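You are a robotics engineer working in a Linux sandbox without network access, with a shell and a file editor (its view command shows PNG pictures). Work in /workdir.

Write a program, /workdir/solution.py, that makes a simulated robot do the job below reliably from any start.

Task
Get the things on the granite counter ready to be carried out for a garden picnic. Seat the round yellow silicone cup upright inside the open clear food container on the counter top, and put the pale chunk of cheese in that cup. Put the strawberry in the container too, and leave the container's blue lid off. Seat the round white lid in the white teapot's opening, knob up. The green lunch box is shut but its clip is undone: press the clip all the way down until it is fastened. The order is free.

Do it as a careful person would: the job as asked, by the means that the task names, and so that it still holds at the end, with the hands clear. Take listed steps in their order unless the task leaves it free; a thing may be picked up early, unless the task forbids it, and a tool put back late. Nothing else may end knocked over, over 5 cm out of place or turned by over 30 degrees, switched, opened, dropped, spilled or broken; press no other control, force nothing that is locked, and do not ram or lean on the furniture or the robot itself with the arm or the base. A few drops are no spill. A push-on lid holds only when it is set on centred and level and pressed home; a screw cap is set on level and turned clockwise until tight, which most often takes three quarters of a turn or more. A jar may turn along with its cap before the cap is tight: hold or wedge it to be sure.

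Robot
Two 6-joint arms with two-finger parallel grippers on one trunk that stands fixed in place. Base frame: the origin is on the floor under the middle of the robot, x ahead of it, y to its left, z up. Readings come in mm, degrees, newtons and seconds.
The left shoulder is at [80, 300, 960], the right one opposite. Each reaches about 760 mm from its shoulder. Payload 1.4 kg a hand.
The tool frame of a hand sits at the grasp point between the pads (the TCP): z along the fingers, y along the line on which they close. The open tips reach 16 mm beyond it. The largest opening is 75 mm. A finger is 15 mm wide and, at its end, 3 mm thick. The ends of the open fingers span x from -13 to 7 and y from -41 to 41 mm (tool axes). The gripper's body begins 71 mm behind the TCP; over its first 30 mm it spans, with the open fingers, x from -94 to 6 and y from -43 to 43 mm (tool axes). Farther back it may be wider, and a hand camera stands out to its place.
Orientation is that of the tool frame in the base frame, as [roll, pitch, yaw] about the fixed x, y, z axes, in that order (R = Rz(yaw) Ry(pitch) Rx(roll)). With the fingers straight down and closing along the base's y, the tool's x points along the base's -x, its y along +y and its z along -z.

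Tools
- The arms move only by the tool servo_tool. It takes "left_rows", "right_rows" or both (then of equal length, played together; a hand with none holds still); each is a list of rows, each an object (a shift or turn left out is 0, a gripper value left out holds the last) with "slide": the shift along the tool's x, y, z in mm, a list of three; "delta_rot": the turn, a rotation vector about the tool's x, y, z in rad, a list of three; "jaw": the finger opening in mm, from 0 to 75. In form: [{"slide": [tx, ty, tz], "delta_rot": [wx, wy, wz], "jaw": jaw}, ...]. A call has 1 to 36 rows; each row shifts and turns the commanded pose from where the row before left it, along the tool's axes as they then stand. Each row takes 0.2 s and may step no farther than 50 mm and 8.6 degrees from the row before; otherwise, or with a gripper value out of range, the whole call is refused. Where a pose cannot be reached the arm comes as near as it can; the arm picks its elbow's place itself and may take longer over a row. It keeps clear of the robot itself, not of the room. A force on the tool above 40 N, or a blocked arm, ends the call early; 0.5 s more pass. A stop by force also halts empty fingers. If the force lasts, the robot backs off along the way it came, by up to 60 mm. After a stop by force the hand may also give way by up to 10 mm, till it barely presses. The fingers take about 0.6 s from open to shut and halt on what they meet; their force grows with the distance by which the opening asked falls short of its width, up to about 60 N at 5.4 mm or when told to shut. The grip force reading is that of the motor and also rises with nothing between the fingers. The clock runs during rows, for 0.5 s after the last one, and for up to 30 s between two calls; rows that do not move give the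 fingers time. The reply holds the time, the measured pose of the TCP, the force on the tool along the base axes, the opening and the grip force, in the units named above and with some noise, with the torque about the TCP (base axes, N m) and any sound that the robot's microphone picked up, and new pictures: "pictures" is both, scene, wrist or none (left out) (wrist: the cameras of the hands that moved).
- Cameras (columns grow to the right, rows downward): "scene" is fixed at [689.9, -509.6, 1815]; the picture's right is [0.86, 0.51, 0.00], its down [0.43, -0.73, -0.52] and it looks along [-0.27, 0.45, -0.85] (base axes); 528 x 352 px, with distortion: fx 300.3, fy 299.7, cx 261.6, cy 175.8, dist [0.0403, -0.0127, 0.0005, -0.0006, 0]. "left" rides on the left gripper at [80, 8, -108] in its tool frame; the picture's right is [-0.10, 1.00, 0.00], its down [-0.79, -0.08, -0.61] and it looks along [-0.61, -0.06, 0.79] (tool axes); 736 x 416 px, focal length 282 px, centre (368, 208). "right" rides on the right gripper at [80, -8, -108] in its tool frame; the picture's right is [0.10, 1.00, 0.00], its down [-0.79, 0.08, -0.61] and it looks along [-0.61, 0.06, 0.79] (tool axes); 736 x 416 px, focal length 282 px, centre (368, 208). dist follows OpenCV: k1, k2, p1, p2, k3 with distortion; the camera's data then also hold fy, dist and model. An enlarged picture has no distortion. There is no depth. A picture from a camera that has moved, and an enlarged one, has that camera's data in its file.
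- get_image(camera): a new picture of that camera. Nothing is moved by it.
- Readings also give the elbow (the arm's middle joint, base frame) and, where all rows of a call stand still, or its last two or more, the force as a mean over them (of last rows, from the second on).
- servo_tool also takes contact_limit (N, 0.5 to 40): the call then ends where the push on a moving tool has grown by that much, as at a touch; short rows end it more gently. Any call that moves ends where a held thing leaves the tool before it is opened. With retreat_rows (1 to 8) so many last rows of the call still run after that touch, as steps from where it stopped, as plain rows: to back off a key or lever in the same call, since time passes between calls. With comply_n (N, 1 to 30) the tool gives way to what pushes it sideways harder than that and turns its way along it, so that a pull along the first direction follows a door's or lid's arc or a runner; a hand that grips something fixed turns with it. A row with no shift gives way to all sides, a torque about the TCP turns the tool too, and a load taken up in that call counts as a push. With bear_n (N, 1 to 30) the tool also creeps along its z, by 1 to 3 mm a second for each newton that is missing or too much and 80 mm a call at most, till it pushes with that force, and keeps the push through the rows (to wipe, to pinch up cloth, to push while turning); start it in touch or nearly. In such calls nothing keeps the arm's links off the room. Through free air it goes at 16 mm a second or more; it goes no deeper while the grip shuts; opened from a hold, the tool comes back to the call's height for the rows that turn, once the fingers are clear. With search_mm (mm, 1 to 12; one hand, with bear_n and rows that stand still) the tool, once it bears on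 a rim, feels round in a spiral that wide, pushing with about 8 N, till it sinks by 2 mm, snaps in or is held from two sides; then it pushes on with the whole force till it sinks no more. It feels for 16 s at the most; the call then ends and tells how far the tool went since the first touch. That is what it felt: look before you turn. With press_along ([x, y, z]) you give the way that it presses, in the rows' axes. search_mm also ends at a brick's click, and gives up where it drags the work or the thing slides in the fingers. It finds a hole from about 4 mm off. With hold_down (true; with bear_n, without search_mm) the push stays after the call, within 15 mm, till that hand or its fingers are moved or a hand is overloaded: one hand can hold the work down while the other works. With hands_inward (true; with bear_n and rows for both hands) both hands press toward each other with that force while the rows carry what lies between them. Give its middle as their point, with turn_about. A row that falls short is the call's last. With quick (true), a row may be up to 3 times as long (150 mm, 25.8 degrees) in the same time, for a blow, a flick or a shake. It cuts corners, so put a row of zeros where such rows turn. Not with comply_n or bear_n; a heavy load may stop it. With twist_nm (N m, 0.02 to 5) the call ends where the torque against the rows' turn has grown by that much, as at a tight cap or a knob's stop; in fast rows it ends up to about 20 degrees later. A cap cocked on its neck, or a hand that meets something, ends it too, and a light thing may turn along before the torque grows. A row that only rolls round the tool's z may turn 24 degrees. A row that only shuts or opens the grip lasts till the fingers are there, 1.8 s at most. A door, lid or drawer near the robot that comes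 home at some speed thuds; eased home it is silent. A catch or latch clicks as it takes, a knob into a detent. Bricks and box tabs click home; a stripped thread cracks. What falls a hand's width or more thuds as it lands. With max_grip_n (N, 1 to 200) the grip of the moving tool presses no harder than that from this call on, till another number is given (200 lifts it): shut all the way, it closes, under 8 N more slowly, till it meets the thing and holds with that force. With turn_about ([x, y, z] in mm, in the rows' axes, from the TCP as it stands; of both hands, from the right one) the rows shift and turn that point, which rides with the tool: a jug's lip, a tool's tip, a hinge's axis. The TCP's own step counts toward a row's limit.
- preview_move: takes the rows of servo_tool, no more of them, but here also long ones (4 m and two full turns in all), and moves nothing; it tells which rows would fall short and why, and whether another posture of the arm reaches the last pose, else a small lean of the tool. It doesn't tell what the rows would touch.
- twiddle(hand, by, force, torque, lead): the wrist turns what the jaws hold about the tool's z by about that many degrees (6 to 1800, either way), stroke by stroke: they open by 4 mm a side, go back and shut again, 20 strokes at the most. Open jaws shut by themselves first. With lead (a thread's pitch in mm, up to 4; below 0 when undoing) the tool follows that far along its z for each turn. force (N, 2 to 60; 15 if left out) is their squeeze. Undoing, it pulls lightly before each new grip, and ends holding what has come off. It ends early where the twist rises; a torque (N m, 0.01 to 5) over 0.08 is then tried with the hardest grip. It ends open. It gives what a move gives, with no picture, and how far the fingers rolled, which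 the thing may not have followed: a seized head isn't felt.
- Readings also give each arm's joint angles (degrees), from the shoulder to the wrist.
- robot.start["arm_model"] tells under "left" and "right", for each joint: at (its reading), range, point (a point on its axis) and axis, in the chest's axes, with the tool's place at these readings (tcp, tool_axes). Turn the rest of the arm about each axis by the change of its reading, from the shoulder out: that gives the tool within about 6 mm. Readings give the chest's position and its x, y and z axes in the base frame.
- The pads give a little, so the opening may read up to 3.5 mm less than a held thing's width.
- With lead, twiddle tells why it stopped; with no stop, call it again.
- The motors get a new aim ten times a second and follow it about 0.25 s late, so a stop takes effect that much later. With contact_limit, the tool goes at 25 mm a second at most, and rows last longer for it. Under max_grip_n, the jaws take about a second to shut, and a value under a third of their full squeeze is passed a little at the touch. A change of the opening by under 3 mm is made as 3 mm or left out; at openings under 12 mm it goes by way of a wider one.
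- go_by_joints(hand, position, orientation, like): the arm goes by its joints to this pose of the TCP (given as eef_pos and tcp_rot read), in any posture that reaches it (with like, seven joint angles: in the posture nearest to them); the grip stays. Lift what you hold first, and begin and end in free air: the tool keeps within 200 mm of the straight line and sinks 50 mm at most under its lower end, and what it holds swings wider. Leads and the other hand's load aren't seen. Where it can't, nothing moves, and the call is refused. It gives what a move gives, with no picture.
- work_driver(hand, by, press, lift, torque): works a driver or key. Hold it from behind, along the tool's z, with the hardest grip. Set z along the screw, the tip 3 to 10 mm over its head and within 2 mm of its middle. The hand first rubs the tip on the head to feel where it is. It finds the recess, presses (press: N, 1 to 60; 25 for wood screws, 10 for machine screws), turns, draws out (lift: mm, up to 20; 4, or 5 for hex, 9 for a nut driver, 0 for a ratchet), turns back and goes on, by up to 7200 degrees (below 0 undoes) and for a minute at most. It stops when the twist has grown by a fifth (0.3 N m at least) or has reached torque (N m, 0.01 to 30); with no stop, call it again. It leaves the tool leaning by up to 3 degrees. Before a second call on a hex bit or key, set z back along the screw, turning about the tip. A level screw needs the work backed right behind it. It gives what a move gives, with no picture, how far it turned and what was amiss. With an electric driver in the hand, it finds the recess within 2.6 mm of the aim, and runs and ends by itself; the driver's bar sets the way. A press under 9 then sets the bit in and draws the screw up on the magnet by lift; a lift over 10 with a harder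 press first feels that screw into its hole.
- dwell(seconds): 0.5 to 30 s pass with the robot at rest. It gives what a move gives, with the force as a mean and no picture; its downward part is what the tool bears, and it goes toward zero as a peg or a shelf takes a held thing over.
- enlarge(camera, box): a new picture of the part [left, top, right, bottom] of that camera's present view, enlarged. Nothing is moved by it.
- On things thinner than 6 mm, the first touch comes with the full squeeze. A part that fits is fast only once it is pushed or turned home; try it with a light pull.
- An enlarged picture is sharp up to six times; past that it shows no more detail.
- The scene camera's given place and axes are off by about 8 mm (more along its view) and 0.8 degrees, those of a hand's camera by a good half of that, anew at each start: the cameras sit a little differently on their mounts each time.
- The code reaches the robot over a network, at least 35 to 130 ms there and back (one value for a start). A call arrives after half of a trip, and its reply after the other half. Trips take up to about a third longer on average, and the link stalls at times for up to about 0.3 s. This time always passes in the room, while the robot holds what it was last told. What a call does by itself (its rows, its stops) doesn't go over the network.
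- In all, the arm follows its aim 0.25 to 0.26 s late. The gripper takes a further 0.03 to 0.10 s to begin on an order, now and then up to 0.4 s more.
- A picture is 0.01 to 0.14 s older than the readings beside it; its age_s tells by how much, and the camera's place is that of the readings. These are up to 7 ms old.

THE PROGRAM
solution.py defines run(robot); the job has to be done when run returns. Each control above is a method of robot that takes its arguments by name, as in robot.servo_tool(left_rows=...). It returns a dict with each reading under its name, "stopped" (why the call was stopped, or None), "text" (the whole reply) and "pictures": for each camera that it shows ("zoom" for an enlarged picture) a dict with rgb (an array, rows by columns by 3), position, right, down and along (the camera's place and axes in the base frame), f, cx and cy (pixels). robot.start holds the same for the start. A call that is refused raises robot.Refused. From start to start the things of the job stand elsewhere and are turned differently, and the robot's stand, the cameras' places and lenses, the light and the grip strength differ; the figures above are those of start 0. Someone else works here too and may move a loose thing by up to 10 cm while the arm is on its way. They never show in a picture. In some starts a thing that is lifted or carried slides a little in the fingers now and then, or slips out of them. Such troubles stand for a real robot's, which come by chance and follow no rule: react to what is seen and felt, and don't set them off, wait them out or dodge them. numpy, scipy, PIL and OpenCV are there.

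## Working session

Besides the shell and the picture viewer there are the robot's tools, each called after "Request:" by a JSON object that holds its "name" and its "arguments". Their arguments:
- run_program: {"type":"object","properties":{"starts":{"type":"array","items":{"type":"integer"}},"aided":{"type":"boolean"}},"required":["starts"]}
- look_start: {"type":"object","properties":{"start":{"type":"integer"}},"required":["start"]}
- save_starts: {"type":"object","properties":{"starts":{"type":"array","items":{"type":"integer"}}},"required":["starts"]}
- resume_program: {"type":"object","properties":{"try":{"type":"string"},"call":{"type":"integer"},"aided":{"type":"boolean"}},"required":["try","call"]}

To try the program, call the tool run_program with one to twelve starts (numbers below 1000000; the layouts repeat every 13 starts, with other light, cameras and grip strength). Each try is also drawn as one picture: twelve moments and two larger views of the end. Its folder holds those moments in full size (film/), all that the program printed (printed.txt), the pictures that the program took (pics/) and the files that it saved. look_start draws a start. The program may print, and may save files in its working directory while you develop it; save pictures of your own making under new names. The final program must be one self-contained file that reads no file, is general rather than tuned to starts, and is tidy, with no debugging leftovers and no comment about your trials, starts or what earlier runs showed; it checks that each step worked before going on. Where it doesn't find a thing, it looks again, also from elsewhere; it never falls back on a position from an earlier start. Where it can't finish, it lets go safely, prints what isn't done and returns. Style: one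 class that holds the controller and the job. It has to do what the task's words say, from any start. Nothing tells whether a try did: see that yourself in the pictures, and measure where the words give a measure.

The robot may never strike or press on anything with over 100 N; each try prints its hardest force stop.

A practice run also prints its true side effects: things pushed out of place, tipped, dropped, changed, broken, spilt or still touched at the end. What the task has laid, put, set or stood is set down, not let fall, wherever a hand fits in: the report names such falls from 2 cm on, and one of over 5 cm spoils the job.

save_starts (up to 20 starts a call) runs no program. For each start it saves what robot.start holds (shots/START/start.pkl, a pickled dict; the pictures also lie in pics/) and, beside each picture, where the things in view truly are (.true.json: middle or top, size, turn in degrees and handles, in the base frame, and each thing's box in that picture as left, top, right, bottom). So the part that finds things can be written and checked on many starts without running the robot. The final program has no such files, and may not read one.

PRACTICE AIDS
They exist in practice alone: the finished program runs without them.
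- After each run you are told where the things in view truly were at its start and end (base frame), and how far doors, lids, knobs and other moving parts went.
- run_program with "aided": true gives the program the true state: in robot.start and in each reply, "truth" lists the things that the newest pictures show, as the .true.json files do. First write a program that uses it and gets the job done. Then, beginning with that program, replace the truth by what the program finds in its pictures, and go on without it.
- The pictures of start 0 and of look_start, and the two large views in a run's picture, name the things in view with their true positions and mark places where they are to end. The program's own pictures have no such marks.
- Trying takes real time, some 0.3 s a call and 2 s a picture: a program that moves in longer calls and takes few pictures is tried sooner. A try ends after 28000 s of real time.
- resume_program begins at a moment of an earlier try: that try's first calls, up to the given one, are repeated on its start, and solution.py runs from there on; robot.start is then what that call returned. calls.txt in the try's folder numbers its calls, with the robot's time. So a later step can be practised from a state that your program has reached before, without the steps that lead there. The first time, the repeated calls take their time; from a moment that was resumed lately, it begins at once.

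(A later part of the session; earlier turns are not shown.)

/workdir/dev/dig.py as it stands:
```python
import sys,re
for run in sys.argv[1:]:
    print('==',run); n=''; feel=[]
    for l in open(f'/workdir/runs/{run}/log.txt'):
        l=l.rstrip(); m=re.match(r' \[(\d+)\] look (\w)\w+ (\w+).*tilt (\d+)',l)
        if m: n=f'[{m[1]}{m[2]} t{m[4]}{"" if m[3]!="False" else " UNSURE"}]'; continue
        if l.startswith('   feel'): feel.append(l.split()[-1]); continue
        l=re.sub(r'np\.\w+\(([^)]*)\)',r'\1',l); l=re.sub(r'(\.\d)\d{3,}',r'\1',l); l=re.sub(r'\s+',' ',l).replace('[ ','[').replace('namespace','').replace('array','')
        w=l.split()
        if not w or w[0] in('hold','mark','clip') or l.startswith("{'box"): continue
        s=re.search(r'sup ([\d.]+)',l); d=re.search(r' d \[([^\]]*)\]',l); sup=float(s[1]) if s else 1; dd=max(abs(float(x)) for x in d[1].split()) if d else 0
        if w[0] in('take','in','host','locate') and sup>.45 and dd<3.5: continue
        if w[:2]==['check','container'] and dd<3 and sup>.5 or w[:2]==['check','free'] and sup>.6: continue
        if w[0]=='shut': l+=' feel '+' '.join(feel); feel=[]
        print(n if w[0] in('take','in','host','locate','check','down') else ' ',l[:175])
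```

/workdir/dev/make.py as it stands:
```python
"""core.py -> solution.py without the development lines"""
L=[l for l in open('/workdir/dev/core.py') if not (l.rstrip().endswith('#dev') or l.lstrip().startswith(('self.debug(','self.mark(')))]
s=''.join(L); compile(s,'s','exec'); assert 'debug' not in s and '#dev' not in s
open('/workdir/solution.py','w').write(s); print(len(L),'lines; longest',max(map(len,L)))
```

```bash
cd /workdir/dev; sed -n 1300,1570p core.py; cat full_wrapper.py; cat lab.py
```

```text
        """Circle the lid under the soft arm's light push till its plug drops in; tells False if nothing bears it."""
        angle = np.arange(0, 961, 20)
        size = np.interp(angle, (0, 240, 780, 960), (0, 1, 1, 0))
        for along, across, down in ((4.5, 8.5, 30), (7.5, 12, 3)):
            p, R = self.reading(hand)
            circling = np.c_[along * size * np.cos(np.radians(angle)), across * size * np.sin(np.radians(angle)), 0 * size - down]
            way = np.vstack([np.linspace([0, 0, 0], circling[0], 9), circling])
            self.follow(hand, p + way @ turn(2, self.posture(hand)[0]).T, [R] * len(way))
            sunk = level - self.held_at()[2]
            print('   sunk', sunk)  #dev
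            if sunk > -1.5:
                break
        return sunk < 12

    def release(self, height):
        """Open the fingers and draw them off the thing, which then rests at this height."""
        held, hand, at = self.held, self.held.hand, self.held_at()
        R = self.pose(hand)[1]
        self.held = None
        self.note(held.name, standing(*at[[0, 1, 5]], height))
        self.play(hand, [{'jaw': min(self.gap(hand) + HANDLING[held.name].narrow, 75)}, {}, {}, {}])
        self.lift(hand, 22 * R @ held.out)
        self.lift(hand, 40 * UP)

    def slide_container(self, goals, cost):
        """Pinch the container's wall and lead it, barely off the counter, to the best of these goals."""
        plan = self.plan('container', goals, cost, sliding=True)
        print('slide', plan)  #dev
        if plan.risk > 25:
            raise Trouble('there is no room to move the container')
        self.grip('container', plan)
        R = axes_of(plan.goal) @ self.held.axes.T
        self.line(plan.hand, plan.goal[:3] - R @ self.held.place, R, 7)
        self.mend(plan.hand, plan.goal[:3] - R @ self.held.place, 4, 5)
        self.release(0)
        self.locate('container')

    def recover(self):
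        """After trouble: set down what is still in the fingers, and get the hands up."""
        for _ in range(2):
            try:
                if self.held and self.held.name == 'container':
                    self.release(0)
                elif self.held and self.feels_held():
                    spots = self.free_spots(self.held.name, count=6000)
                    self.put(spots, norm(spots[:, :2] - self.held_at()[:2]) / 100)
                elif self.held:
                    self.at[self.held.name], self.held = standing(*self.held_at()[[0, 1, 5]]), None
                for hand in SIDE:
                    self.lift(hand, (TOP + 90 - self.pose(hand)[0][2]) * UP)
                return
            except (Trouble, self.robot.Refused):
                pass
        if self.held:
            self.release(0)

    # ------------------------------------------------------------ the loose things

    def arrived(self, name):
        """Look whether a thing is as the job wants it."""
        how = HANDLING[name]
        if name == 'lid':
            return self.lid_seated()
        for views in self.views_of(self.at[how.host][:3] + 25 * UP, 190, 62):
            at, support = self.find(views, 'container', self.at['container'])
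            self.debug('check', 'container', at, support)
            if support > .5:
                self.note('container', at)
            if name == 'cheese':
                at = np.r_[self.at['cup'][:3] + how.rest * UP, 0, 0, self.at[name][5]]
                self.debug('check', name, at, 0, None, views[-1])
                if self.filled(views[-1], name, at) > .45:
                    self.note(name, at)
                    return True
                continue
            at, support = self.find(views, name, standing(*self.at[name][[0, 1, 5]], how.rest))
            self.debug('check', name, at, support, None, views[-1])
            if name == 'cup' and at is not None and support < .85:
                free, better = self.leaning_cup(views, at)
                self.debug('check free', name, free, better)
                if norm(free[3:5]) > 10 and better > support + .15:
                    at, support = free, better
            if support > .65 - .05 * len(views) or name == 'berry' and support > .3 and self.filled(views[-1], name, at) > .5:
                self.note(name, at)
                if not self.within(name, 'container'):
                    at[2] = TOP
                    return False
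                return not at[3:5].any() and (name != 'berry' or self.crowding(at[None]) < 20)
        return False

    def lid_seated(self):
        """Look from two or three sides whether the lid lies level and deep in the teapot's opening."""
        pot = self.at['teapot']
        seat = np.r_[pot[:3] + HANDLING['lid'].rest * UP, 0, 0, 0]
        for views in self.views_of(seat[:3] + 10 * UP, 200, 20):
            seen, support = self.refine(views[-1:], 'teapot', pot, rise=5)
            self.debug('check', 'teapot', seen, support)
            if support > .35:
                views[-1].p = views[-1].p + pot[:3] - seen[:3]
            if len(views) > 1:
                at, support = self.refine(views, 'lid', seat, (6, 4), rise=3, tilt=5)
                self.debug('check', 'lid', at, support, seat, views[-1])
                if support > .4 and abs(at[2] - seat[2]) < 3.5 and norm(at[3:5]) < len(views):
                    self.note('lid', seat)
                    return True
        if support > .4 and at[2] > seat[2] - 4:
            self.note('lid', at)
        return False

    def draw_container_near(self):
        """Where the container stands too far off to reach into, slide it nearer."""
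        at = self.at['container'].copy()

        def span(poses):
            return np.min([norm(poses[..., :2] - shoulder[:2]) for shoulder in SHOULDER.values()], 0)

        if span(at) > 640:
            spots = self.free_spots('container', (at[5] - 25, at[5] + 25), 600)
            self.home = at if self.home is None else self.home
            self.slide_container(spots, ((span(spots) - 500).clip(0) / 40) ** 2 + norm(spots[:, :2] - at[:2]) / 60)

    def return_container(self):
        """Slide the container back, if it was drawn near."""
        if self.home is None:
            return
        if 'container' in self.doubted:
            self.locate('container')

        def astray():
            off = (self.at['container'] - self.home)[[0, 1, 5]]
            return norm(off[:2]) > 35 or abs((off[2] + 90) % 180 - 90) > 20

        if astray():
            u = self.chance.uniform(-1, 1, (100, 6)) * [15, 15, 0, 0, 0, 10]
            self.home[5] += 180 * round((self.at['container'][5] - self.home[5]) / 180)
            self.slide_container(self.home + u + [0, 0, 2, 0, 0, 0], norm(u) / 20)
        if astray():
            raise Trouble('the container did not follow')

    def bring(self, name):
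        """One go at getting a thing to where the job wants it."""
        host = HANDLING[name].host
        if host in self.doubted or host not in self.at:
            self.locate(host)
        if name in self.doubted and name in self.at and norm(self.at[name][:2] - self.at[host][:2]) < 110 and self.arrived(name):
            return
        if name in self.doubted or name not in self.at:
            self.locate(name)
        if self.outermost(host) == 'container':
            self.draw_container_near()
        goals = self.goals(name, 2500 if name == 'cup' else 1000)
        plan = self.plan(name, *goals)
        print(name, plan)  #dev
        if plan.risk > 5:
            risk, spot = self.relay(name, *goals)
            print('relay', risk, spot)  #dev
            if risk + 2 < plan.risk:
                self.take(name, self.plan(name, self.turnings(name, spot), 0))
                self.put(self.turnings(name, spot), 0)
                plan = self.plan(name, *goals)
                print(name, plan)  #dev
        if plan.risk > 30:
            raise Trouble(f'the {name} cannot be reached')
        self.take(name, plan)
        for checked in (False, True, True):
            if self.put(*self.goals(name, 6000), host, checked):
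                break
            self.locate(self.outermost(host))
        else:
            raise Trouble(f'the {host} keeps moving')
        if not self.arrived(name):
            raise Trouble(f'the {name} did not stay where it was put')

    # ---------------------------------------------------------------- the clip

    def clip_way(self, R):
        """The tool's places that lead the lower finger from over the open clip into the corner of its thumb tab."""
        x, y, _, _, _, yaw = self.at['box']
        angles, lifts = np.array([[0, 0, 0, 12, 24, 36, 48, 60, 72, 80, 83], [62, 30, 14, 14, 14, 14, 15, 15, 15, 13, 11]])
        tips = np.einsum('nij,nj->ni', turn(1, -angles), np.c_[np.full(11, -22.5), np.zeros(11), lifts]) + [-71.6, 0, 54]
        finger = np.array([3, -np.sign(R[2, 1]) * 37.7, 15.5])
        return tips @ turn(2, yaw % 180 - 90).T + [x, y, TOP] - R @ finger, finger

    def clip_stance(self):
        """The hand and its axes for the clip: one finger presses the tab, the other keeps the box from tipping."""
        choices = []
        for hand in SIDE:
            for side in (1, -1):
                R = aimed(self.at['box'][5] % 180 - 90, 38, 90 * side) @ turn(1, -14.5)
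                way = self.clip_way(R)[0]
                axes = np.tile(R, (len(way), 1, 1))
                room = np.minimum(*self.clearance(hand, way, axes, 73, ('box',))).min()
                q, slack = self.slack(hand, way, axes)
                choices.append((min(slack.min(), 20) + min(room, 20) - abs(q[0, 5] - self.posture(hand)[5]) / 50, hand, R))
        return max(choices, key=lambda choice: choice[0])[1:]

    def fasten_clip(self):
        """One go at the clip: lead its tab down, then press harder and harder till it clicks."""
        if 'box' in self.doubted or 'box' not in self.at:
            self.locate('box')
        hand, R = self.clip_stance()
        self.jaws(hand, 73, max_grip_n=200)
        self.go(hand, *self.raised(hand, self.clip_way(R)[0][1], R, 25, 10))
        at, support = self.find([self.look(hand)], 'box', self.at['box'])
        self.debug('clip', 'box', at, support)
        if support < .4 or norm(at[:2] - self.at['box'][:2]) > 15:
            raise Trouble('the box is not where it was')
        self.note('box', at)
        way, finger = self.clip_way(R)
        self.line(hand, way[1], R)
        self.follow(hand, *self.order_for(hand, way[2:-2], np.tile(R, (len(way) - 4, 1, 1))))
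        for p in way[-2:]:
            self.line(hand, p, R)
        for force in (27, 32, 38):
            if not self.clicks and norm(self.pose(hand)[0] - way[-1]) < 14:
                self.press(hand, finger, turn(2, at[5] % 180 - 90) @ [.33, 0, -1], force)
                print('   press', force, self.pose(hand)[0] - way[-1], self.clicks)  #dev
        self.line(hand, way[-1] + [-8, 0, 40], R)
        if not self.clicks:
            raise Trouble('it did not click')

    def press(self, hand, point, direction, force):
        """Push with a force at a point of the tool for a moment, by asking the soft joints to go beyond it and back."""
        q = self.posture(hand)
        p, R = links(hand, q + np.vstack([np.zeros(6), np.eye(6) * .1]))[4:]
        spots = p + R @ point
        strain = np.degrees((spots[1:] - spots[0]) @ direction / np.radians(100) / STIFFNESS)
        forces = np.r_[np.linspace(0, 23, 7), 23, force, force, force, np.linspace(23, 0, 7)]
        with suppress(Trouble):
            self.play(hand, self.rows(*links(hand, q + np.outer(forces, strain))[4:]), quick=True)

    # ----------------------------------------------------------------- the job

    def insist(self, things, step, goes):
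        """Try a step till it works; gives what was wrong the last time if it never does."""
        for _ in range(goes):
            try:
                return step()
            except (Trouble, self.robot.Refused) as trouble:
                reason = str(trouble)
            print('TROUBLE', reason)  #dev
            self.recover()
            self.doubted.update(things)
        return reason

    def do_job(self):
        try:
            self.survey()
        except (Trouble, self.robot.Refused) as trouble:
            print(f'Nothing is done: {trouble}.')
            return
        self.mark('surveyed'); print({k: a[[0, 1, 5]] for k, a in self.at.items()})
        undone = {}
        for name in ('lid', 'berry', 'cup', 'cheese'):
            host = HANDLING[name].host
            undone[f'the {name} is not in the {host}'] = self.insist((name, host), lambda: self.bring(name), 6)
            self.mark(name)
        undone['the container is not back in its place'] = self.insist(('container',), self.return_container, 3)
        self.clicks = 0
        undone['the clip is not fastened'] = self.insist(('box',), self.fasten_clip, 4)
        for hand in SIDE:
            undone[f'the {hand} hand is not clear'] = self.insist((), lambda: self.park(hand), 2)
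        for what, why in undone.items():
            if why:
                print(f'Not done: {what} ({why}).')


def run(robot):
    Picnic(robot).do_job()
import sys
sys.path.insert(0,'/workdir/dev')
from lab import *
def run(robot):
    out=sys.stdout; sys.stdout=open('log.txt','w',buffering=1)
    c=Lab(robot); t=time.process_time()
    try: c.do_job()
    except BaseException:
        import traceback; traceback.print_exc(file=sys.stdout); raise
    finally:
        c.done(); print('END calls',c.robot.n,'cpu',int(time.process_time()-t)); sys.stdout.close(); sys.stdout=out
        print(''.join(l for l in open('log.txt') if l.startswith(('TROUBLE','Not','END')))[:600])
import pickle,time
from core import *
np.set_printoptions(suppress=True,precision=1,linewidth=190)
class Rec:
    def __init__(s,robot): s.robot=robot; s.start=robot.start; s.Refused=robot.Refused; s.n=0; s.log=[]
    def __getattr__(s,name):
        def f(**kw):
            s.n+=1; r=getattr(s.robot,name)(**kw); s.log.append((s.n,name,kw,{k:v for k,v in r.items() if k!='pictures'})); return r
        return f
class Lab(Picnic):
    def __init__(s,robot,state=None):
        super().__init__(Rec(robot)); s.views=[]
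        if state:
            d=pickle.load(open(state,"rb")); s.robot.n=d.pop('n'); s.__dict__.update(d)
            s.at={k:(standing(*a) if len(a)==3 else a) for k,a in s.at.items()}; s.__dict__.pop('load',0); s.__dict__.pop('base',0)
    def mark(s,name):
        d={k:v for k,v in s.__dict__.items() if k not in('robot','views','reply')}; d['n']=s.robot.n
        pickle.dump(d,open(name+'.pkl','wb')); print('mark',name,'call',s.robot.n)
    def look(s,hand):
        p0,R0=s.pose(hand); v=super().look(hand); p,R=s.pose(hand); s.keepview(v)
        print(f' [{s.robot.n}] look',hand,v.sure and len(v.granite),'moved',p-p0,'at',p,'tilt',int(np.degrees(np.arccos(-R[2,2]))))
        return v
    def keepview(s,v):
        d=dict(v.__dict__); [d.pop(k,None) for k in('cues','shows','grey','clear')]
        d.update(n=s.robot.n,poses={h:s.pose(h) for h in SIDE},gaps={h:s.gap(h) for h in SIDE},at={k:a.copy() for k,a in s.at.items()},white=s.white.get(v.hand),held=s.held and dict(s.held.__dict__))
        s.views.append(d)
    def zoom(s,v,X,rad):
        u=project(v,np.array(X,float)); H,W=v.rgb.shape[:2]; r=v.K[0,0]*rad/((X-v.p)@v.C[:,2])
        box=[int(max(0,u[0]-r*W/H)),int(max(0,u[1]-r)),int(min(W,u[0]+r*W/H)),int(min(H,u[1]+r))]
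        try: P=s.robot.enlarge(camera=v.hand,box=box)['pictures']['zoom']
        except Exception as e: print('zoom',box,e); return
        pr,Rr=s.reading(v.hand); pt,Rt=s.pose(v.hand)
        z=SimpleNamespace(hand=v.hand,rgb=P['rgb'],p=v.p,C=v.C,K=np.array([[P['f'],0,P['cx']-.5],[0,P['f'],P['cy']-.5],[0,0,1]]),zoom=True,raw={k:P[k] for k in P if k!='rgb'})
        s.keepview(z); return z
    def tell(s,hand,tag='',want=None):
        r=s.reply; p,R=s.pose(hand)
        print(f' [{s.robot.n}] {tag} p',p,'' if want is None else f'err {p-want[0]} {unspin(R@want[1].T)}','F',np.array(r[hand+'_force']),'gap',r[hand+'_finger_gap'],r[hand+'_gripper_force'],r['stopped'] or '',[l for l in r['text'].split('\n') if any(w in l for w in('ound','click','thud','reach'))] or '')
    def truth(s,*names):
        for a in s.robot.log[-1][3].get('truth',[]):
            if a['name'] in names: print('   truth',a['name'],a['centre'],a.get('yaw',''),a.get('tilt',''),a.get('now',''))
    def say(s,hand,tag,start):
        r=s.robot.get_image(camera=hand) if 'truth' in s.robot.start else {}
        print('  ',tag,s.pose(hand)[0]-start,np.array(s.reply[hand+'_force']),s.gap(hand),s.reply[hand+'_gripper_force'],s.clicks,[(a['now'] if 'now' in a else (a['centre'][0],a['tilt'])) for a in r.get('truth',[]) if a['name'] in('lunch box clip','lunch box')])
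    def debug(s,tag,name,at=None,support=None,was=None,view=None):
        if was is None: was=s.at.get(name)
        if tag=='down' and 'truth' in s.robot.start: s.keepview(s.view_of(s.held.hand,s.snap(s.held.hand)))
        T=[a for a in s.robot.log[-1][3].get('truth',[]) if a['name']==NAME[name]]
        r=s.reply; mid=None if at is None else placed(np.array([0,0,THINGS[name].hull[:,2].max()/2 if name!='lid' else 20]),at)[0]
        print(f'   {tag} {name}',*(() if at is None else (mid,at[3:],'d',(at-was)[:3] if was is not None else '',f'sup {support or 0:.2f}')),*(() if view is None or at is None else (f'fill {s.filled(view,name,at):.2f}',)),*(('gap',s.gap(s.held.hand),r[s.held.hand+'_gripper_force']) if s.held else ()),*(('TRUE',np.array(T[0]['centre']),T[0]['yaw'],T[0]['tilt']) if T else ()))
    def play(s,hand,rows,**kw):
        try: ok=super().play(hand,rows,**kw)
        except Trouble: print(f' [{s.robot.n}] !!',s.reply['stopped'],np.array(s.reply[hand+'_force'])); raise
        ex=[l[:140] for l in s.reply['text'].split('\n') if not any(l.startswith(w) for w in ('t:','left','right','chest','stops so','taken'))]
        if ex or not ok: print(f' [{s.robot.n}] !!',s.reply['stopped'],ex,np.array(s.reply[hand+'_force']))
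        return ok
    def survey(s):
        if not s.at: super().survey()
    def done(s): pickle.dump((s.views,s.robot.log),open('log.pkl','wb'))
def gaze(cam,target,roll=0,hand='left'):
    d=np.array(target,float)-cam; az=np.degrees(np.arctan2(d[1],d[0])); t=np.degrees(np.arctan2(norm(d[:2]),-d[2]))
    R=aimed(az,t)@turn(2,roll)@turn(1,38-12); return np.array(cam)-R@[80,8*SIDE[hand],-108],R
NAME={'box':'lunch box','cup':'muffin cup','berry':'strawberry','cheese':'parmesan chunk','teapot':'teapot','lid':'teapot lid','container':'food container'}
```

```bash
cd /workdir/dev; python3 dig.py 050_start4 2>&1 | head -120; ls ../runs | tail -12
```

```text
== 050_start4
  lid (risk=1.0, hand='right', pinch=26, yaw=10.0, goal=([696.3, -316.6, 1024.5, 0. , 0. , -3.7]))
[34r t41]  take lid [473.5 -273.1 934. ] [0. 0. 10.] d [3.4 -78.7 0. ] sup 0.76 fill 0.89 TRUE [474. -277. 934.] -60.0 0
  TROUBLE the lid is not where it was
[38r t39]  locate lid [473.3 -276.8 934. ] [0. 0. 0.] d [3.2 -82.3 0. ] sup 0.82 TRUE [474. -277. 934.] -60.0 0
  lid (risk=1.0, hand='right', pinch=26, yaw=0.0, goal=([696.4, -317.2, 1024.5, 0. , -0. , -3.6]))
   shut lid gap 19.0 26.8 TRUE [474. -276. 934.] -60.0 0 feel 
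   put risk 0.4 [0. 0. 110.5]
[52r t45]  host teapot [696.6 -317. 972.9] [0. 0. 243.] d [0.3 0.2 0. ] sup 0.42 fill 0.99 gap 19.0 26.6 TRUE [698. -313. 973.] -114.0 0
[52r t45]  host teapot [696.4 -317.2 972.9] [0. 0. 243.] d [0. 0. 0.] sup 0.00 gap 19.0 26.7 TRUE [698. -313. 973.] -114.0 0
[52r t45]  host teapot [696.4 -317.2 972.9] [0. 0. 243.] d [0. 0. 0.] sup 0.00 gap 19.0 26.0 TRUE [698. -313. 973.] -114.0 0
   sunk 1.7
[52r t45]  down lid [702.1 -317. 1042.7] [-0.6 -3.9 -5. ] d [7.2 -0. -1.7] sup 0.00 gap 19.0 26.2 TRUE [701. -318. 1045.] -65.0 6
[67r t55]  check teapot [697.7 -319.5 971.9] [0. 0. 243.] d [1.4 -2.3 -1. ] sup 0.86 TRUE [699. -315. 973.] -110.0 0
[69r t60]  check teapot [697.4 -320.2 972.8] [0. 0. 243.] d [1. -3. -0.1] sup 0.80 TRUE [699. -315. 973.] -110.0 0
[69r t60]  check lid [699.8 -317.8 1042.9] [0.4 0.2 0. ] d [3.3 -0.4 -0.1] sup 0.66 fill 0.73 TRUE [701. -319. 1043.] -65.0 0
  berry (risk=3.2, hand='right', pinch=17, yaw=210.0, goal=([641.8, -103.9, 926.2, 1.1, -3.7, 174. ]))
   shut berry gap 25.9 5.1 TRUE [510. -25. 928.] 119.0 23 feel 
   put risk 3.2 [-28. -19.1 11. ]
[91r t47]  in hand berry [640.3 -107.6 963.1] [-3.3 -7.5 177.5] d [0. 0. 0.] sup 0.00 fill 0.74 gap 25.9 5.4 TRUE [640. -108. 966.] 89.0 17
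[91r t47]  down berry [640.3 -107.2 936.8] [-4.4 -5. 177.6] d [0.1 -1.2 0.3] sup 0.00 gap 25.9 4.7 TRUE [640. -108. 940.] 89.0 17
[100r t34]  check berry [643.1 -108.5 928.6] [0. 0. 178.] d [2. -0.5 0. ] sup 0.96 fill 0.58 TRUE [642. -109. 932.] 83.0 23
  cup (risk=1.9, hand='right', pinch=15, yaw=290.0, goal=([623.9, -64.1, 920.6, -4.5, -0.4, -97.3]))
   shut cup gap 4.3 9.3 TRUE [491. 97. 932.] 101.0 3 feel 
   put risk 2.9 [15.3 -3.6 7.8]
[120r t39]  down cup [622.8 -64.3 936. ] [-4.3 2. -100.6] d [0.3 -0.5 -0.9] sup 0.00 gap 4.2 8.3 TRUE [622. -66. 937.] 69.0 4
[129r t29]  check cup [623.1 -66.4 932.2] [0. 0. -100.6] d [1.1 -1.3 0. ] sup 0.96 fill 0.93 TRUE [622. -66. 934.] 69.0 0
  cheese (risk=1.4, hand='right', pinch=16, yaw=88.2, goal=([621. , -67.7, 938.2, -0.5, -4.8, 33.6]))
   shut cheese gap 31.6 6.7 TRUE [432. -13. 927.] 89.0 0 feel 
   put risk 0.6 [14. -4.7 24.1]
[151r t44]  down cheese [623. -66.1 951.4] [4.9 -2.9 21.3] d [0.7 0.6 0.3] sup 0.00 gap 31.6 6.1 TRUE [620. -67. 951.] 21.0 7
[163r t30]  check cheese [623.3 -66.4 948. ] [0. 0. 21.1] d [-0.6 -1.3 0. ] sup 0.00 fill 0.90 TRUE [619. -67. 947.] 21.0 12
   [172] !! None ['heard: click'] [5.6 0.2 2.8]
   press 27 [1.8 -1.5 0.6] 1
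  END calls 174 cpu 57
044_start3
045_start5
046_start5
047_start3
047_start4
047_start5
048_start3
049_start3
050_start1
050_start12
050_start4
050_start6
```

```bash
cd /workdir && cp dev/core.py dev/core_v8.py && python3 dev/make.py
```

```text
1544 lines; longest 141
```

Request:
{"name": "run_program", "arguments": {"starts": [7,8,10,11]}}

```text
start 7: the program ran to its end; ended at 329 s after 173 calls; force stops 0; side effects: none; picture: runs/051_start7/film.png
truly, at the start (base frame, mm): muffin cup middle [557.0, 131.0, 930.0], turned -97.0 degrees; food container middle [550.0, -13.0, 943.0], turned -90.0 degrees; parmesan chunk middle [451.0, -68.0, 927.0], turned 146.0 degrees; strawberry middle [409.0, 111.0, 928.0], turned 90.0 degrees; teapot lid middle [452.0, -312.0, 934.0], turned 179.0 degrees; teapot middle [646.0, -264.0, 973.0], turned -55.0 degrees; lunch box clip middle [489.0, 297.0, 976.0], turned to 90.0 degrees (shut 0.0, open 90.0); dishwasher start button middle [376.0, -275.0, 835.0], slid to -0.0 (shut 0.0, open 3.0); lunch box middle [576.0, 297.0, 936.0], turned -90.0 degrees; lunch box lid middle [577.0, 299.0, 982.0], turned to -0.0 degrees (shut 0.0, open 105.0); narrow cabinet drawer middle [581.0, 437.0, 775.0], slid to 0.0 (shut 0.0, open 400.0); carrot end middle [580.0, -560.0, 706.0], turned 10.0 degrees
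truly, at the end (base frame, mm): muffin cup middle [541.0, 12.0, 934.0], turned -61.0 degrees; food container middle [550.0, -13.0, 943.0], turned -90.0 degrees; parmesan chunk middle [541.0, 11.0, 947.0], turned 118.0 degrees; strawberry middle [564.0, -45.0, 932.0], turned 53.0 degrees; teapot lid middle [650.0, -266.0, 1043.0], turned -180.0 degrees; teapot middle [646.0, -264.0, 973.0], turned -55.0 degrees; lunch box clip middle [501.0, 297.0, 949.0], turned to 0.0 degrees (shut 0.0, open 90.0); lunch box lid middle [578.0, 299.0, 982.0], turned to -0.0 degrees (shut 0.0, open 105.0); lunch box middle [577.0, 297.0, 936.0], turned -90.0 degrees
truly, parts that move: lunch box clip turns from 0 (shut) to 90 (open) degrees: 90 at the start, -0 to 90 on the way, 0 at the end; dishwasher start button slides from 0 (shut) to 3 (open) mm: -0 at the start, -0 to -0 on the way, -0 at the end; lunch box lid turns from 0 (shut) to 105 (open) degrees: -0 at the start, -0 to -0 on the way, -0 at the end; narrow cabinet drawer slides from 0 (shut) to 400 (open) mm: 0 at the start, 0 to 0 on the way, 0 at the end; garbage disposal switch turns from -24 (shut) to 24 (open) degrees: -24 at the start, -24 to -24 on the way, -24 at the end; dishwasher door turns from 0 (shut) to 88 (open) degrees: 0 at the start, 0 to 0 on the way, 0 at the end

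start 8: the program ran to its end; ended at 340 s after 170 calls; force stops 0; side effects: none; picture: runs/051_start8/film.png
truly, at the start (base frame, mm): muffin cup middle [537.0, 102.0, 930.0], turned -162.0 degrees; food container middle [544.0, -44.0, 943.0], turned -4.0 degrees; parmesan chunk middle [404.0, 82.0, 927.0], turned 52.0 degrees; strawberry middle [426.0, 133.0, 928.0], turned 108.0 degrees; teapot lid middle [504.0, -328.0, 934.0], turned -173.0 degrees; teapot middle [686.0, -284.0, 973.0], turned -62.0 degrees; lunch box clip middle [489.0, 291.0, 976.0], turned to 90.0 degrees (shut 0.0, open 90.0); dishwasher start button middle [376.0, -525.0, 835.0], slid to -0.0 (shut 0.0, open 3.0); lunch box middle [576.0, 291.0, 936.0], turned -90.0 degrees; lunch box lid middle [577.0, 293.0, 982.0], turned to -0.0 degrees (shut 0.0, open 105.0); narrow cabinet drawer middle [581.0, 187.0, 775.0], slid to 0.0 (shut 0.0, open 400.0); dishwasher door middle [405.0, -322.0, 489.0], turned to 0.0 degrees (shut 0.0, open 88.0)
truly, at the end (base frame, mm): muffin cup middle [564.0, -52.0, 934.0], turned -165.0 degrees; food container middle [544.0, -44.0, 943.0], turned -3.0 degrees; parmesan chunk middle [564.0, -51.0, 950.0], turned 23.0 degrees; strawberry middle [510.0, -34.0, 932.0], turned 128.0 degrees; teapot lid middle [659.0, -238.0, 1043.0], turned -158.0 degrees; teapot middle [656.0, -238.0, 973.0], turned -64.0 degrees; lunch box clip middle [510.0, 291.0, 949.0], turned to 0.0 degrees (shut 0.0, open 90.0); lunch box lid middle [587.0, 293.0, 982.0], turned to -0.0 degrees (shut 0.0, open 105.0); dishwasher start button middle [376.0, -525.0, 835.0], slid to -0.0 (shut 0.0, open 3.0); lunch box middle [586.0, 291.0, 936.0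], turned -90.0 degrees; toaster dial middle [610.0, 669.0, 961.0], turned to 120.0 degrees (shut 0.0, open 240.0); toaster lever middle [705.0, 635.0, 1023.0], slid to -0.0 (shut 0.0, open 60.0)
truly, parts that move: lunch box clip turns from 0 (shut) to 90 (open) degrees: 90 at the start, -0 to 90 on the way, 0 at the end; dishwasher start button slides from 0 (shut) to 3 (open) mm: -0 at the start, -0 to -0 on the way, -0 at the end; lunch box lid turns from 0 (shut) to 105 (open) degrees: -0 at the start, -0 to -0 on the way, -0 at the end; narrow cabinet drawer slides from 0 (shut) to 400 (open) mm: 0 at the start, 0 to 0 on the way, 0 at the end; dishwasher door turns from 0 (shut) to 88 (open) degrees: 0 at the start, 0 to 0 on the way, 0 at the end; toaster dial turns from 0 (shut) to 240 (open) degrees: 120 at the start, 120 to 120 on the way, 120 at the end; toaster lever slides from 0 (shut) to 60 (open) mm: -0 at the start, -0 to -0 on the way, -0 at the end; toaster cancel button slides from 0 (shut) to 3 (open) mm: -0 at the start, -0 to -0 on the way, -0 at the end

start 10: the program ran to its end; ended at 396 s after 211 calls; force stops 0; side effects: none; picture: runs/051_start10/film.png
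truly, at the start (base frame, mm): muffin cup middle [566.0, 143.0, 930.0], turned -14.0 degrees; food container middle [533.0, 28.0, 943.0], turned 4.0 degrees; parmesan chunk middle [417.0, 89.0, 927.0], turned 14.0 degrees; strawberry middle [426.0, 211.0, 928.0], turned 43.0 degrees; teapot lid middle [461.0, -122.0, 934.0], turned -74.0 degrees; teapot middle [676.0, -324.0, 973.0], turned -158.0 degrees; lunch box clip middle [489.0, 321.0, 976.0], turned to 90.0 degrees (shut 0.0, open 90.0); lunch box middle [576.0, 321.0, 936.0], turned -90.0 degrees; lunch box lid middle [577.0, 323.0, 982.0], turned to -0.0 degrees (shut 0.0, open 105.0); narrow cabinet drawer middle [581.0, 487.0, 775.0], slid to 0.0 (shut 0.0, open 400.0)
truly, at the end (base frame, mm): muffin cup middle [552.0, 30.0, 934.0], turned -8.0 degrees; food container middle [553.0, 35.0, 943.0], turned 4.0 degrees; parmesan chunk middle [553.0, 29.0, 947.0], turned 30.0 degrees; strawberry middle [511.0, 19.0, 932.0], turned 61.0 degrees; teapot lid middle [675.0, -326.0, 1043.0], turned -105.0 degrees; teapot middle [676.0, -324.0, 973.0], turned -158.0 degrees; lunch box clip middle [500.0, 321.0, 949.0], turned to 0.0 degrees (shut 0.0, open 90.0); lunch box lid middle [577.0, 323.0, 982.0], turned to -0.0 degrees (shut 0.0, open 105.0); lunch box middle [577.0, 321.0, 936.0], turned -90.0 degrees
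truly, parts that move: lunch box clip turns from 0 (shut) to 90 (open) degrees: 90 at the start, -0 to 90 on the way, 0 at the end; lunch box lid turns from 0 (shut) to 105 (open) degrees: -0 at the start, -0 to -0 on the way, -0 at the end; narrow cabinet drawer slides from 0 (shut) to 400 (open) mm: 0 at the start, 0 to 0 on the way, 0 at the end; garbage disposal switch turns from -24 (shut) to 24 (open) degrees: -24 at the start, -24 to -24 on the way, -24 at the end

start 11: the program ran to its end; ended at 330 s after 177 calls; force stops 0; side effects: none; picture: runs/051_start11/film.png
truly, at the start (base frame, mm): muffin cup middle [516.0, 189.0, 930.0], turned -91.0 degrees; food container middle [576.0, 64.0, 943.0], turned -79.0 degrees; parmesan chunk middle [526.0, -71.0, 927.0], turned 74.0 degrees; strawberry middle [412.0, 180.0, 928.0], turned -48.0 degrees; teapot lid middle [420.0, -165.0, 934.0], turned 12.0 degrees; teapot middle [694.0, -266.0, 973.0], turned -162.0 degrees; lunch box clip middle [489.0, 360.0, 976.0], turned to 90.0 degrees (shut 0.0, open 90.0); dishwasher start button middle [376.0, -325.0, 835.0], slid to -0.0 (shut 0.0, open 3.0); lunch box middle [576.0, 360.0, 936.0], turned -90.0 degrees; lunch box lid middle [577.0, 362.0, 982.0], turned to -0.0 degrees (shut 0.0, open 105.0); narrow cabinet drawer middle [581.0, 387.0, 775.0], slid to 0.0 (shut 0.0, open 400.0); dishwasher door middle [405.0, -122.0, 489.0], turned to 0.0 degrees (shut 0.0, open 88.0)
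truly, at the end (base frame, mm): muffin cup middle [564.0, 86.0, 934.0], turned -83.0 degrees; food container middle [576.0, 66.0, 943.0], turned -79.0 degrees; parmesan chunk middle [564.0, 85.0, 947.0], turned 97.0 degrees; strawberry middle [597.0, 45.0, 932.0], turned -47.0 degrees; teapot lid middle [690.0, -263.0, 1043.0], turned 14.0 degrees; teapot middle [694.0, -265.0, 973.0], turned -163.0 degrees; lunch box clip middle [513.0, 360.0, 949.0], turned to -0.0 degrees (shut 0.0, open 90.0); lunch box lid middle [590.0, 362.0, 982.0], turned to -0.0 degrees (shut 0.0, open 105.0); lunch box middle [589.0, 360.0, 936.0], turned -90.0 degrees
truly, parts that move: lunch box clip turns from 0 (shut) to 90 (open) degrees: 90 at the start, 0 to 90 on the way, -0 at the end; dishwasher start button slides from 0 (shut) to 3 (open) mm: -0 at the start, -0 to -0 on the way, -0 at the end; lunch box lid turns from 0 (shut) to 105 (open) degrees: -0 at the start, -0 to -0 on the way, -0 at the end; narrow cabinet drawer slides from 0 (shut) to 400 (open) mm: 0 at the start, 0 to 0 on the way, 0 at the end; dishwasher door turns from 0 (shut) to 88 (open) degrees: 0 at the start, 0 to 0 on the way, 0 at the end; double wall cupboard right door turns from 0 (shut) to 105 (open) degrees: 0 at the start, 0 to 0 on the way, 0 at the end; garbage disposal switch turns from -24 (shut) to 24 (open) degrees: -24 at the start, -24 to -24 on the way, -24 at the end; toaster cancel button slides from 0 (shut) to 3 (open) mm: -0 at the start, -0 to -0 on the way, -0 at the end
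```

View /workdir/runs/051_start10/film.png

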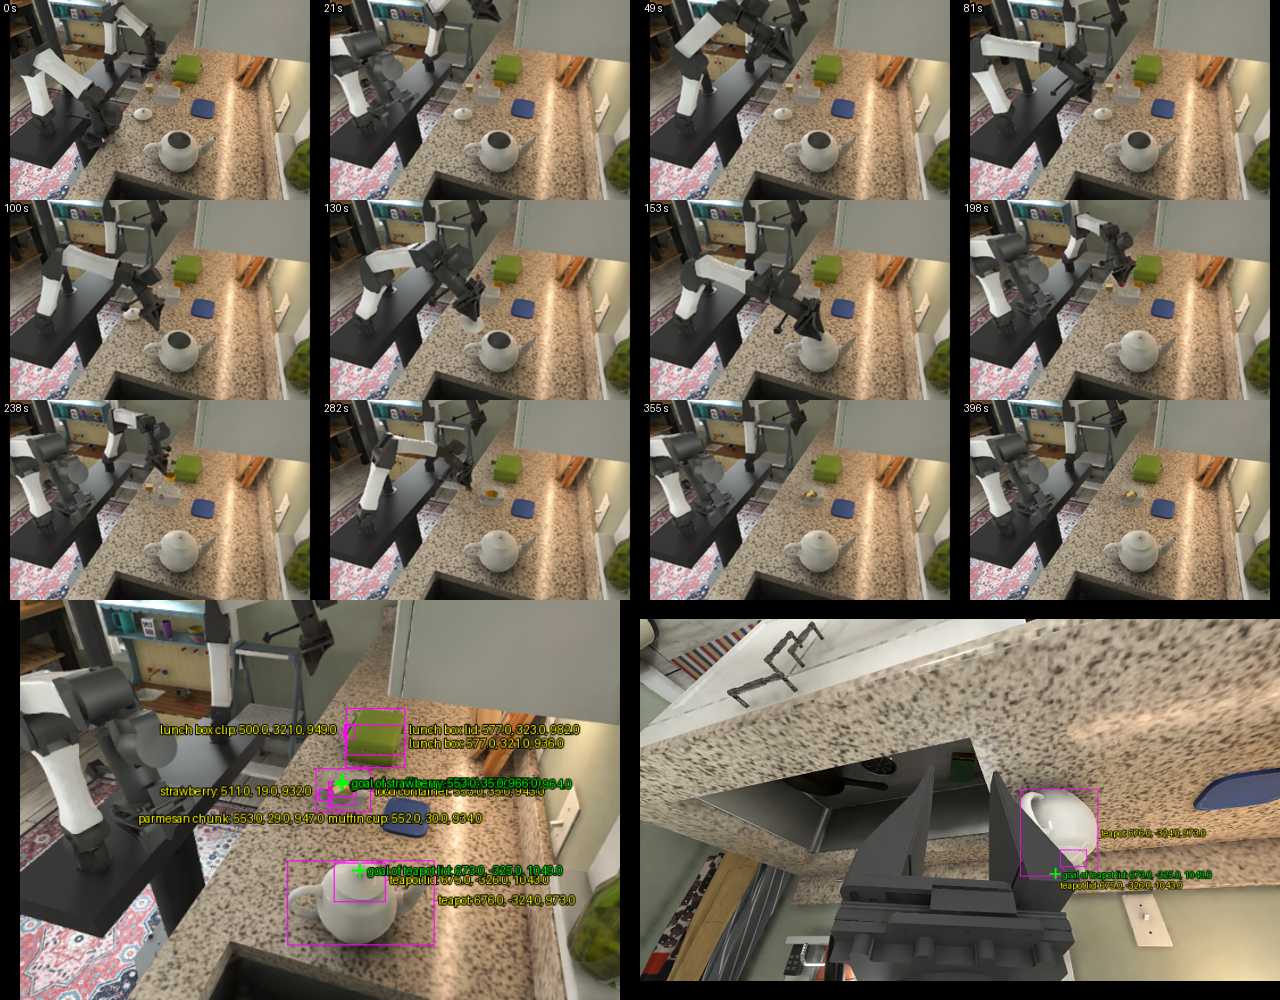

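```bash
cd /workdir; for s in 7 8 10 11; do echo == $s; cat runs/051_start$s/printed.txt; ls runs/051_start$s | head; done; cp solution.py dev/solution_051.py; head -20 runs/051_start10/calls.txt
```

```text
== 7
calls.txt
film
film.png
pics
printed.txt
solution.py
== 8
calls.txt
film
film.png
pics
printed.txt
solution.py
== 10
calls.txt
film
film.png
pics
printed.txt
solution.py
== 11
calls.txt
film
film.png
pics
printed.txt
solution.py
1 2.4 s servo_tool
2 4.2 s servo_tool
3 6.7 s servo_tool
4 8.5 s servo_tool
5 10.3 s servo_tool
6 11.7 s servo_tool
7 11.8 s get_image
8 13.5 s servo_tool
9 13.6 s get_image
10 16.4 s servo_tool
11 16.5 s get_image
12 20.6 s servo_tool
13 20.7 s get_image
14 27.6 s servo_tool
15 27.7 s get_image
16 32.3 s servo_tool
17 32.5 s get_image
18 36.4 s servo_tool
19 38.2 s servo_tool
20 39.6 s servo_tool
```

```bash
cd /workdir; ls runs/051_start10/film runs/051_start10/pics | tr '\n' ' '; cat dev/tile.py; awk '{printf "%s:%s:%s ", $1,$2,substr($4,1,1)}' runs/051_start10/calls.txt
```

```text
runs/051_start10/film: 00_0s.png 01_21s.png 02_49s.png 03_81s.png 04_100s.png 05_130s.png 06_153s.png 07_198s.png 08_238s.png 09_282s.png 10_355s.png 11_396s.png  runs/051_start10/pics: 000_left.json 000_left.png 000_right.json 000_right.png 000_scene.json 000_scene.png 009_left.json 009_left.png 011_left.json 011_left.png 013_left.json 013_left.png 016_left.json 016_left.png 019_left.json 019_left.png 021_left.json 021_left.png 026_right.json 026_right.png 028_right.json 028_right.png 031_right.json 031_right.png 034_right.json 034_right.png 037_right.json 037_right.png 039_right.json 039_right.png 044_right.json 044_right.png 049_right.json 049_right.png 059_right.json 059_right.png 061_right.json 061_right.png 064_right.json 064_right.png 072_right.json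 072_right.png 079_right.json 079_right.png 082_right.json 082_right.png 099_right.json 099_right.png 102_right.json 102_right.png 106_left.json 106_left.png 108_left.json 108_left.png 112_left.json 112_left.png 117_left.json 117_left.png 119_left.json 119_left.png 122_left.json 122_left.png 124_left.json 124_left.png 137_left.json 137_left.png 140_left.json 140_left.png 142_left.json 142_left.png 145_left.json 145_left.png 149_left.json 149_left.png 152_left.json 152_left.png 155_left.json 155_left.png 158_left.json 158_left.png 168_left.json 168_left.png 172_right.json 172_right.png 179_right.json 179_right.png 184_right.json 184_right.png 188_right.json 188_right.png 190_right.json 190_right.png 194_left.json 194_left.png 197_right.json 197_right.png 202_right.json 202_right.png 207_right.json 207_right.png 224_left.json 224_left.png 228_right.json 228_right.png 231_left.json 231_left.png 233_left.json 233_left.png 236_left.json 236_left.png 239_left.json 239_left.png import sys,cv2,numpy as np,os
def tile(files,out,cols=2,w=736):
    ims=[]
    for f in files:
        im=cv2.imread(f); im=cv2.resize(im,(w,int(w*416/736))) if abs(im.shape[1]/im.shape[0]-736/416)<0.05 else cv2.copyMakeBorder(x:=cv2.resize(im,(min(w,int(im.shape[1]*int(w*416/736)/im.shape[0])),int(w*416/736))),0,0,0,w-x.shape[1],0)
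        cv2.putText(im,os.path.basename(f)[:-4],(4,16),0,0.5,(0,0,255),2); ims.append(im)
    while len(ims)%cols: ims.append(np.zeros_like(ims[0]))
    cv2.imwrite(out,np.vstack([np.hstack(ims[i:i+cols]) for i in range(0,len(ims),cols)]))
if __name__=='__main__':
    tile(sys.argv[3:],'/workdir/dev/t.png',int(sys.argv[1]),int(sys.argv[2]))
1:2.4:s 2:4.2:s 3:6.7:s 4:8.5:s 5:10.3:s 6:11.7:s 7:11.8:g 8:13.5:s 9:13.6:g 10:16.4:s 11:16.5:g 12:20.6:s 13:20.7:g 14:27.6:s 15:27.7:g 16:32.3:s 17:32.5:g 18:36.4:s 19:38.2:s 20:39.6:s 21:39.7:g 22:41.4:s 23:41.5:g 24:44.5:s 25:44.6:g 26:48.7:s 27:48.8:g 28:55.6:s 29:55.7:g 30:60.3:s 31:60.5:g 32:64.3:s 33:80.8:s 34:80.9:g 35:83.8:s 36:85.2:s 37:86.1:s 38:86.2:g 39:87.2:s 40:88.0:s 41:90.6:s 42:92.3:s 43:93.3:s 44:95.4:s 45:99.7:s 46:99.8:g 47:103.6:s 48:103.7:g 49:109.8:s 50:109.9:g 51:112.7:s 52:113.6:s 53:115.0:s 54:115.8:s 55:116.7:s 56:117.5:s 57:117.5:g 58:118.6:s 59:121.0:s 60:122.6:s 61:123.4:s 62:125.3:s 63:125.4:g 64:129.9:s 65:130.0:g 66:132.8:s 67:133.7:s 68:134.5:s 69:135.4:s 70:136.2:s 71:137.1:s 72:144.9:s 73:150.7:s 74:152.3:s 75:153.3:s 76:154.4:s 77:156.0:s 78:158.6:s 79:158.7:g 80:164.8:s 81:164.9:g 82:174.5:s 83:177.2:s 84:177.3:g 85:179.3:s 86:179.4:g 87:181.4:s 88:182.2:s 89:183.1:s 90:183.2:g 91:186.7:s 92:188.2:s 93:189.0:s 94:189.1:g 95:195.8:s 96:195.9:g 97:197.5:s 98:197.7:g 99:199.2:s 100:199.3:g 101:200.9:s 102:202.3:s 103:203.2:s 104:204.0:s 105:204.8:s 106:205.7:s 107:207.7:s 108:208.8:s 109:209.6:s 110:211.2:s 111:215.5:s 112:215.6:g 113:223.8:s 114:223.9:g 115:225.9:s 116:226.0:g 117:228.1:s 118:228.9:s 119:229.0:g 120:232.2:s 121:234.1:s 122:234.9:s 123:235.0:g 124:238.2:s 125:238.4:g 126:240.1:s 127:240.9:s 128:241.0:g 129:242.7:s 130:243.5:s 131:243.6:g 132:245.7:s 133:246.5:s 134:247.3:s 135:248.9:s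 136:250.0:s 137:251.0:s 138:252.7:s 139:255.1:s 140:255.2:g 141:266.6:s 142:272.3:s 143:272.4:g 144:274.6:s 145:275.4:s 146:276.3:s 147:277.1:s 148:277.9:s 149:278.7:s 150:278.8:g 151:280.3:s 152:281.7:s 153:282.7:s 154:282.8:g 155:286.4:s 156:288.0:s 157:289.1:s 158:289.2:g 159:293.3:s 160:293.4:g 161:299.0:s 162:302.9:s 163:303.1:g 164:307.9:s 165:313.3:s 166:313.4:g 167:315.7:s 168:316.5:s 169:317.4:s 170:317.5:g 171:319.2:s 172:320.0:s 173:320.8:s 174:321.8:s 175:321.9:g 176:323.6:s 177:324.4:s 178:325.2:s 179:326.0:s 180:327.1:s 181:327.9:s 182:328.9:s 183:330.0:s 184:331.0:s 185:332.7:s 186:333.7:s 187:335.3:s 188:336.4:s 189:342.0:s 190:347.9:s 191:348.0:g 192:354.6:s 193:360.5:s 194:360.6:g 195:367.3:s 196:371.4:s 197:371.5:g 198:373.1:s 199:373.2:g 200:375.5:s 201:375.6:g 202:378.1:s 203:381.1:s 204:381.2:g 205:382.9:s 206:385.3:s 207:386.1:s 208:386.9:s 209:391.1:s 210:392.5:s 211:396.4:s 
```

```bash
cd /workdir/runs/051_start10/pics; python3 ../../../dev/tile.py 3 490 044_right.png 049_right.png 059_right.png 061_right.png 064_right.png 072_right.png 140_left.png 152_left.png 155_left.png 158_left.png 168_left.png 172_right.png
```

```text
(no output)
```

View /workdir/dev/t.png

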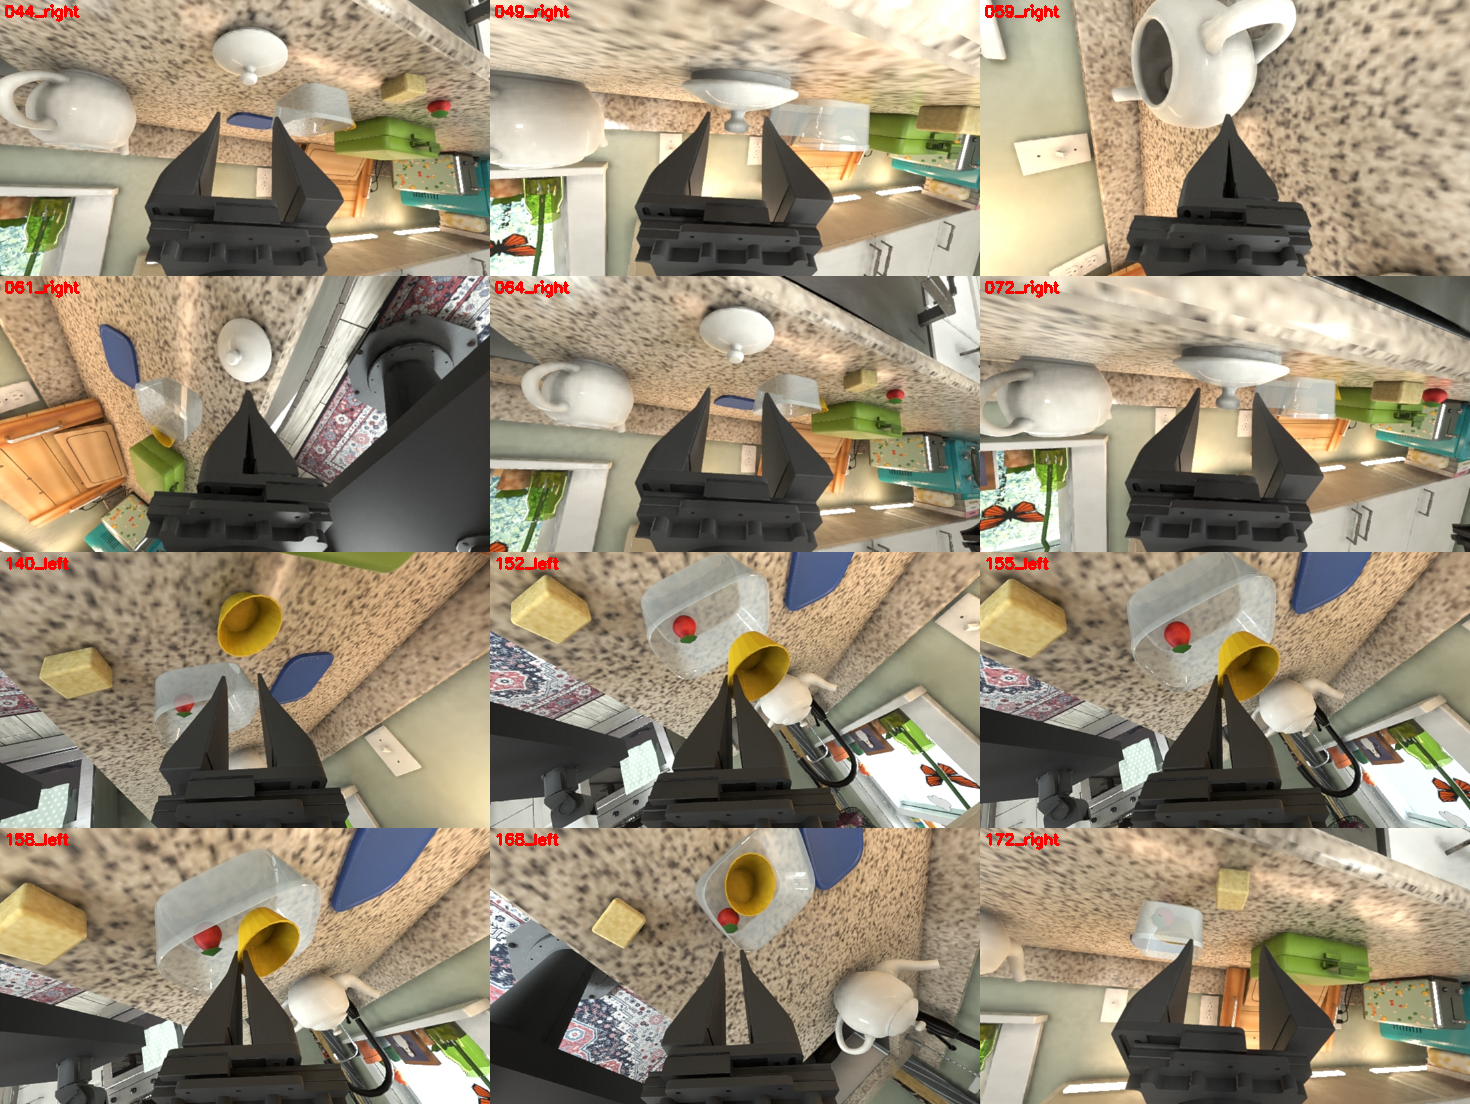

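```bash
cd /workdir; cp dev/full_wrapper.py solution.py; cat dev/dig.py
```

```text
import sys,re
for run in sys.argv[1:]:
    print('==',run); n=''; feel=[]
    for l in open(f'/workdir/runs/{run}/log.txt'):
        l=l.rstrip(); m=re.match(r' \[(\d+)\] look (\w)\w+ (\w+).*tilt (\d+)',l)
        if m: n=f'[{m[1]}{m[2]} t{m[4]}{"" if m[3]!="False" else " UNSURE"}]'; continue
        if l.startswith('   feel'): feel.append(l.split()[-1]); continue
        l=re.sub(r'np\.\w+\(([^)]*)\)',r'\1',l); l=re.sub(r'(\.\d)\d{3,}',r'\1',l); l=re.sub(r'\s+',' ',l).replace('[ ','[').replace('namespace','').replace('array','')
        w=l.split()
        if not w or w[0] in('hold','mark','clip') or l.startswith("{'box"): continue
        s=re.search(r'sup ([\d.]+)',l); d=re.search(r' d \[([^\]]*)\]',l); sup=float(s[1]) if s else 1; dd=max(abs(float(x)) for x in d[1].split()) if d else 0
        if w[0] in('take','in','host','locate') and sup>.45 and dd<3.5: continue
        if w[:2]==['check','container'] and dd<3 and sup>.5 or w[:2]==['check','free'] and sup>.6: continue
        if w[0]=='shut': l+=' feel '+' '.join(feel); feel=[]
        print(n if w[0] in('take','in','host','locate','check','down') else ' ',l[:175])
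```

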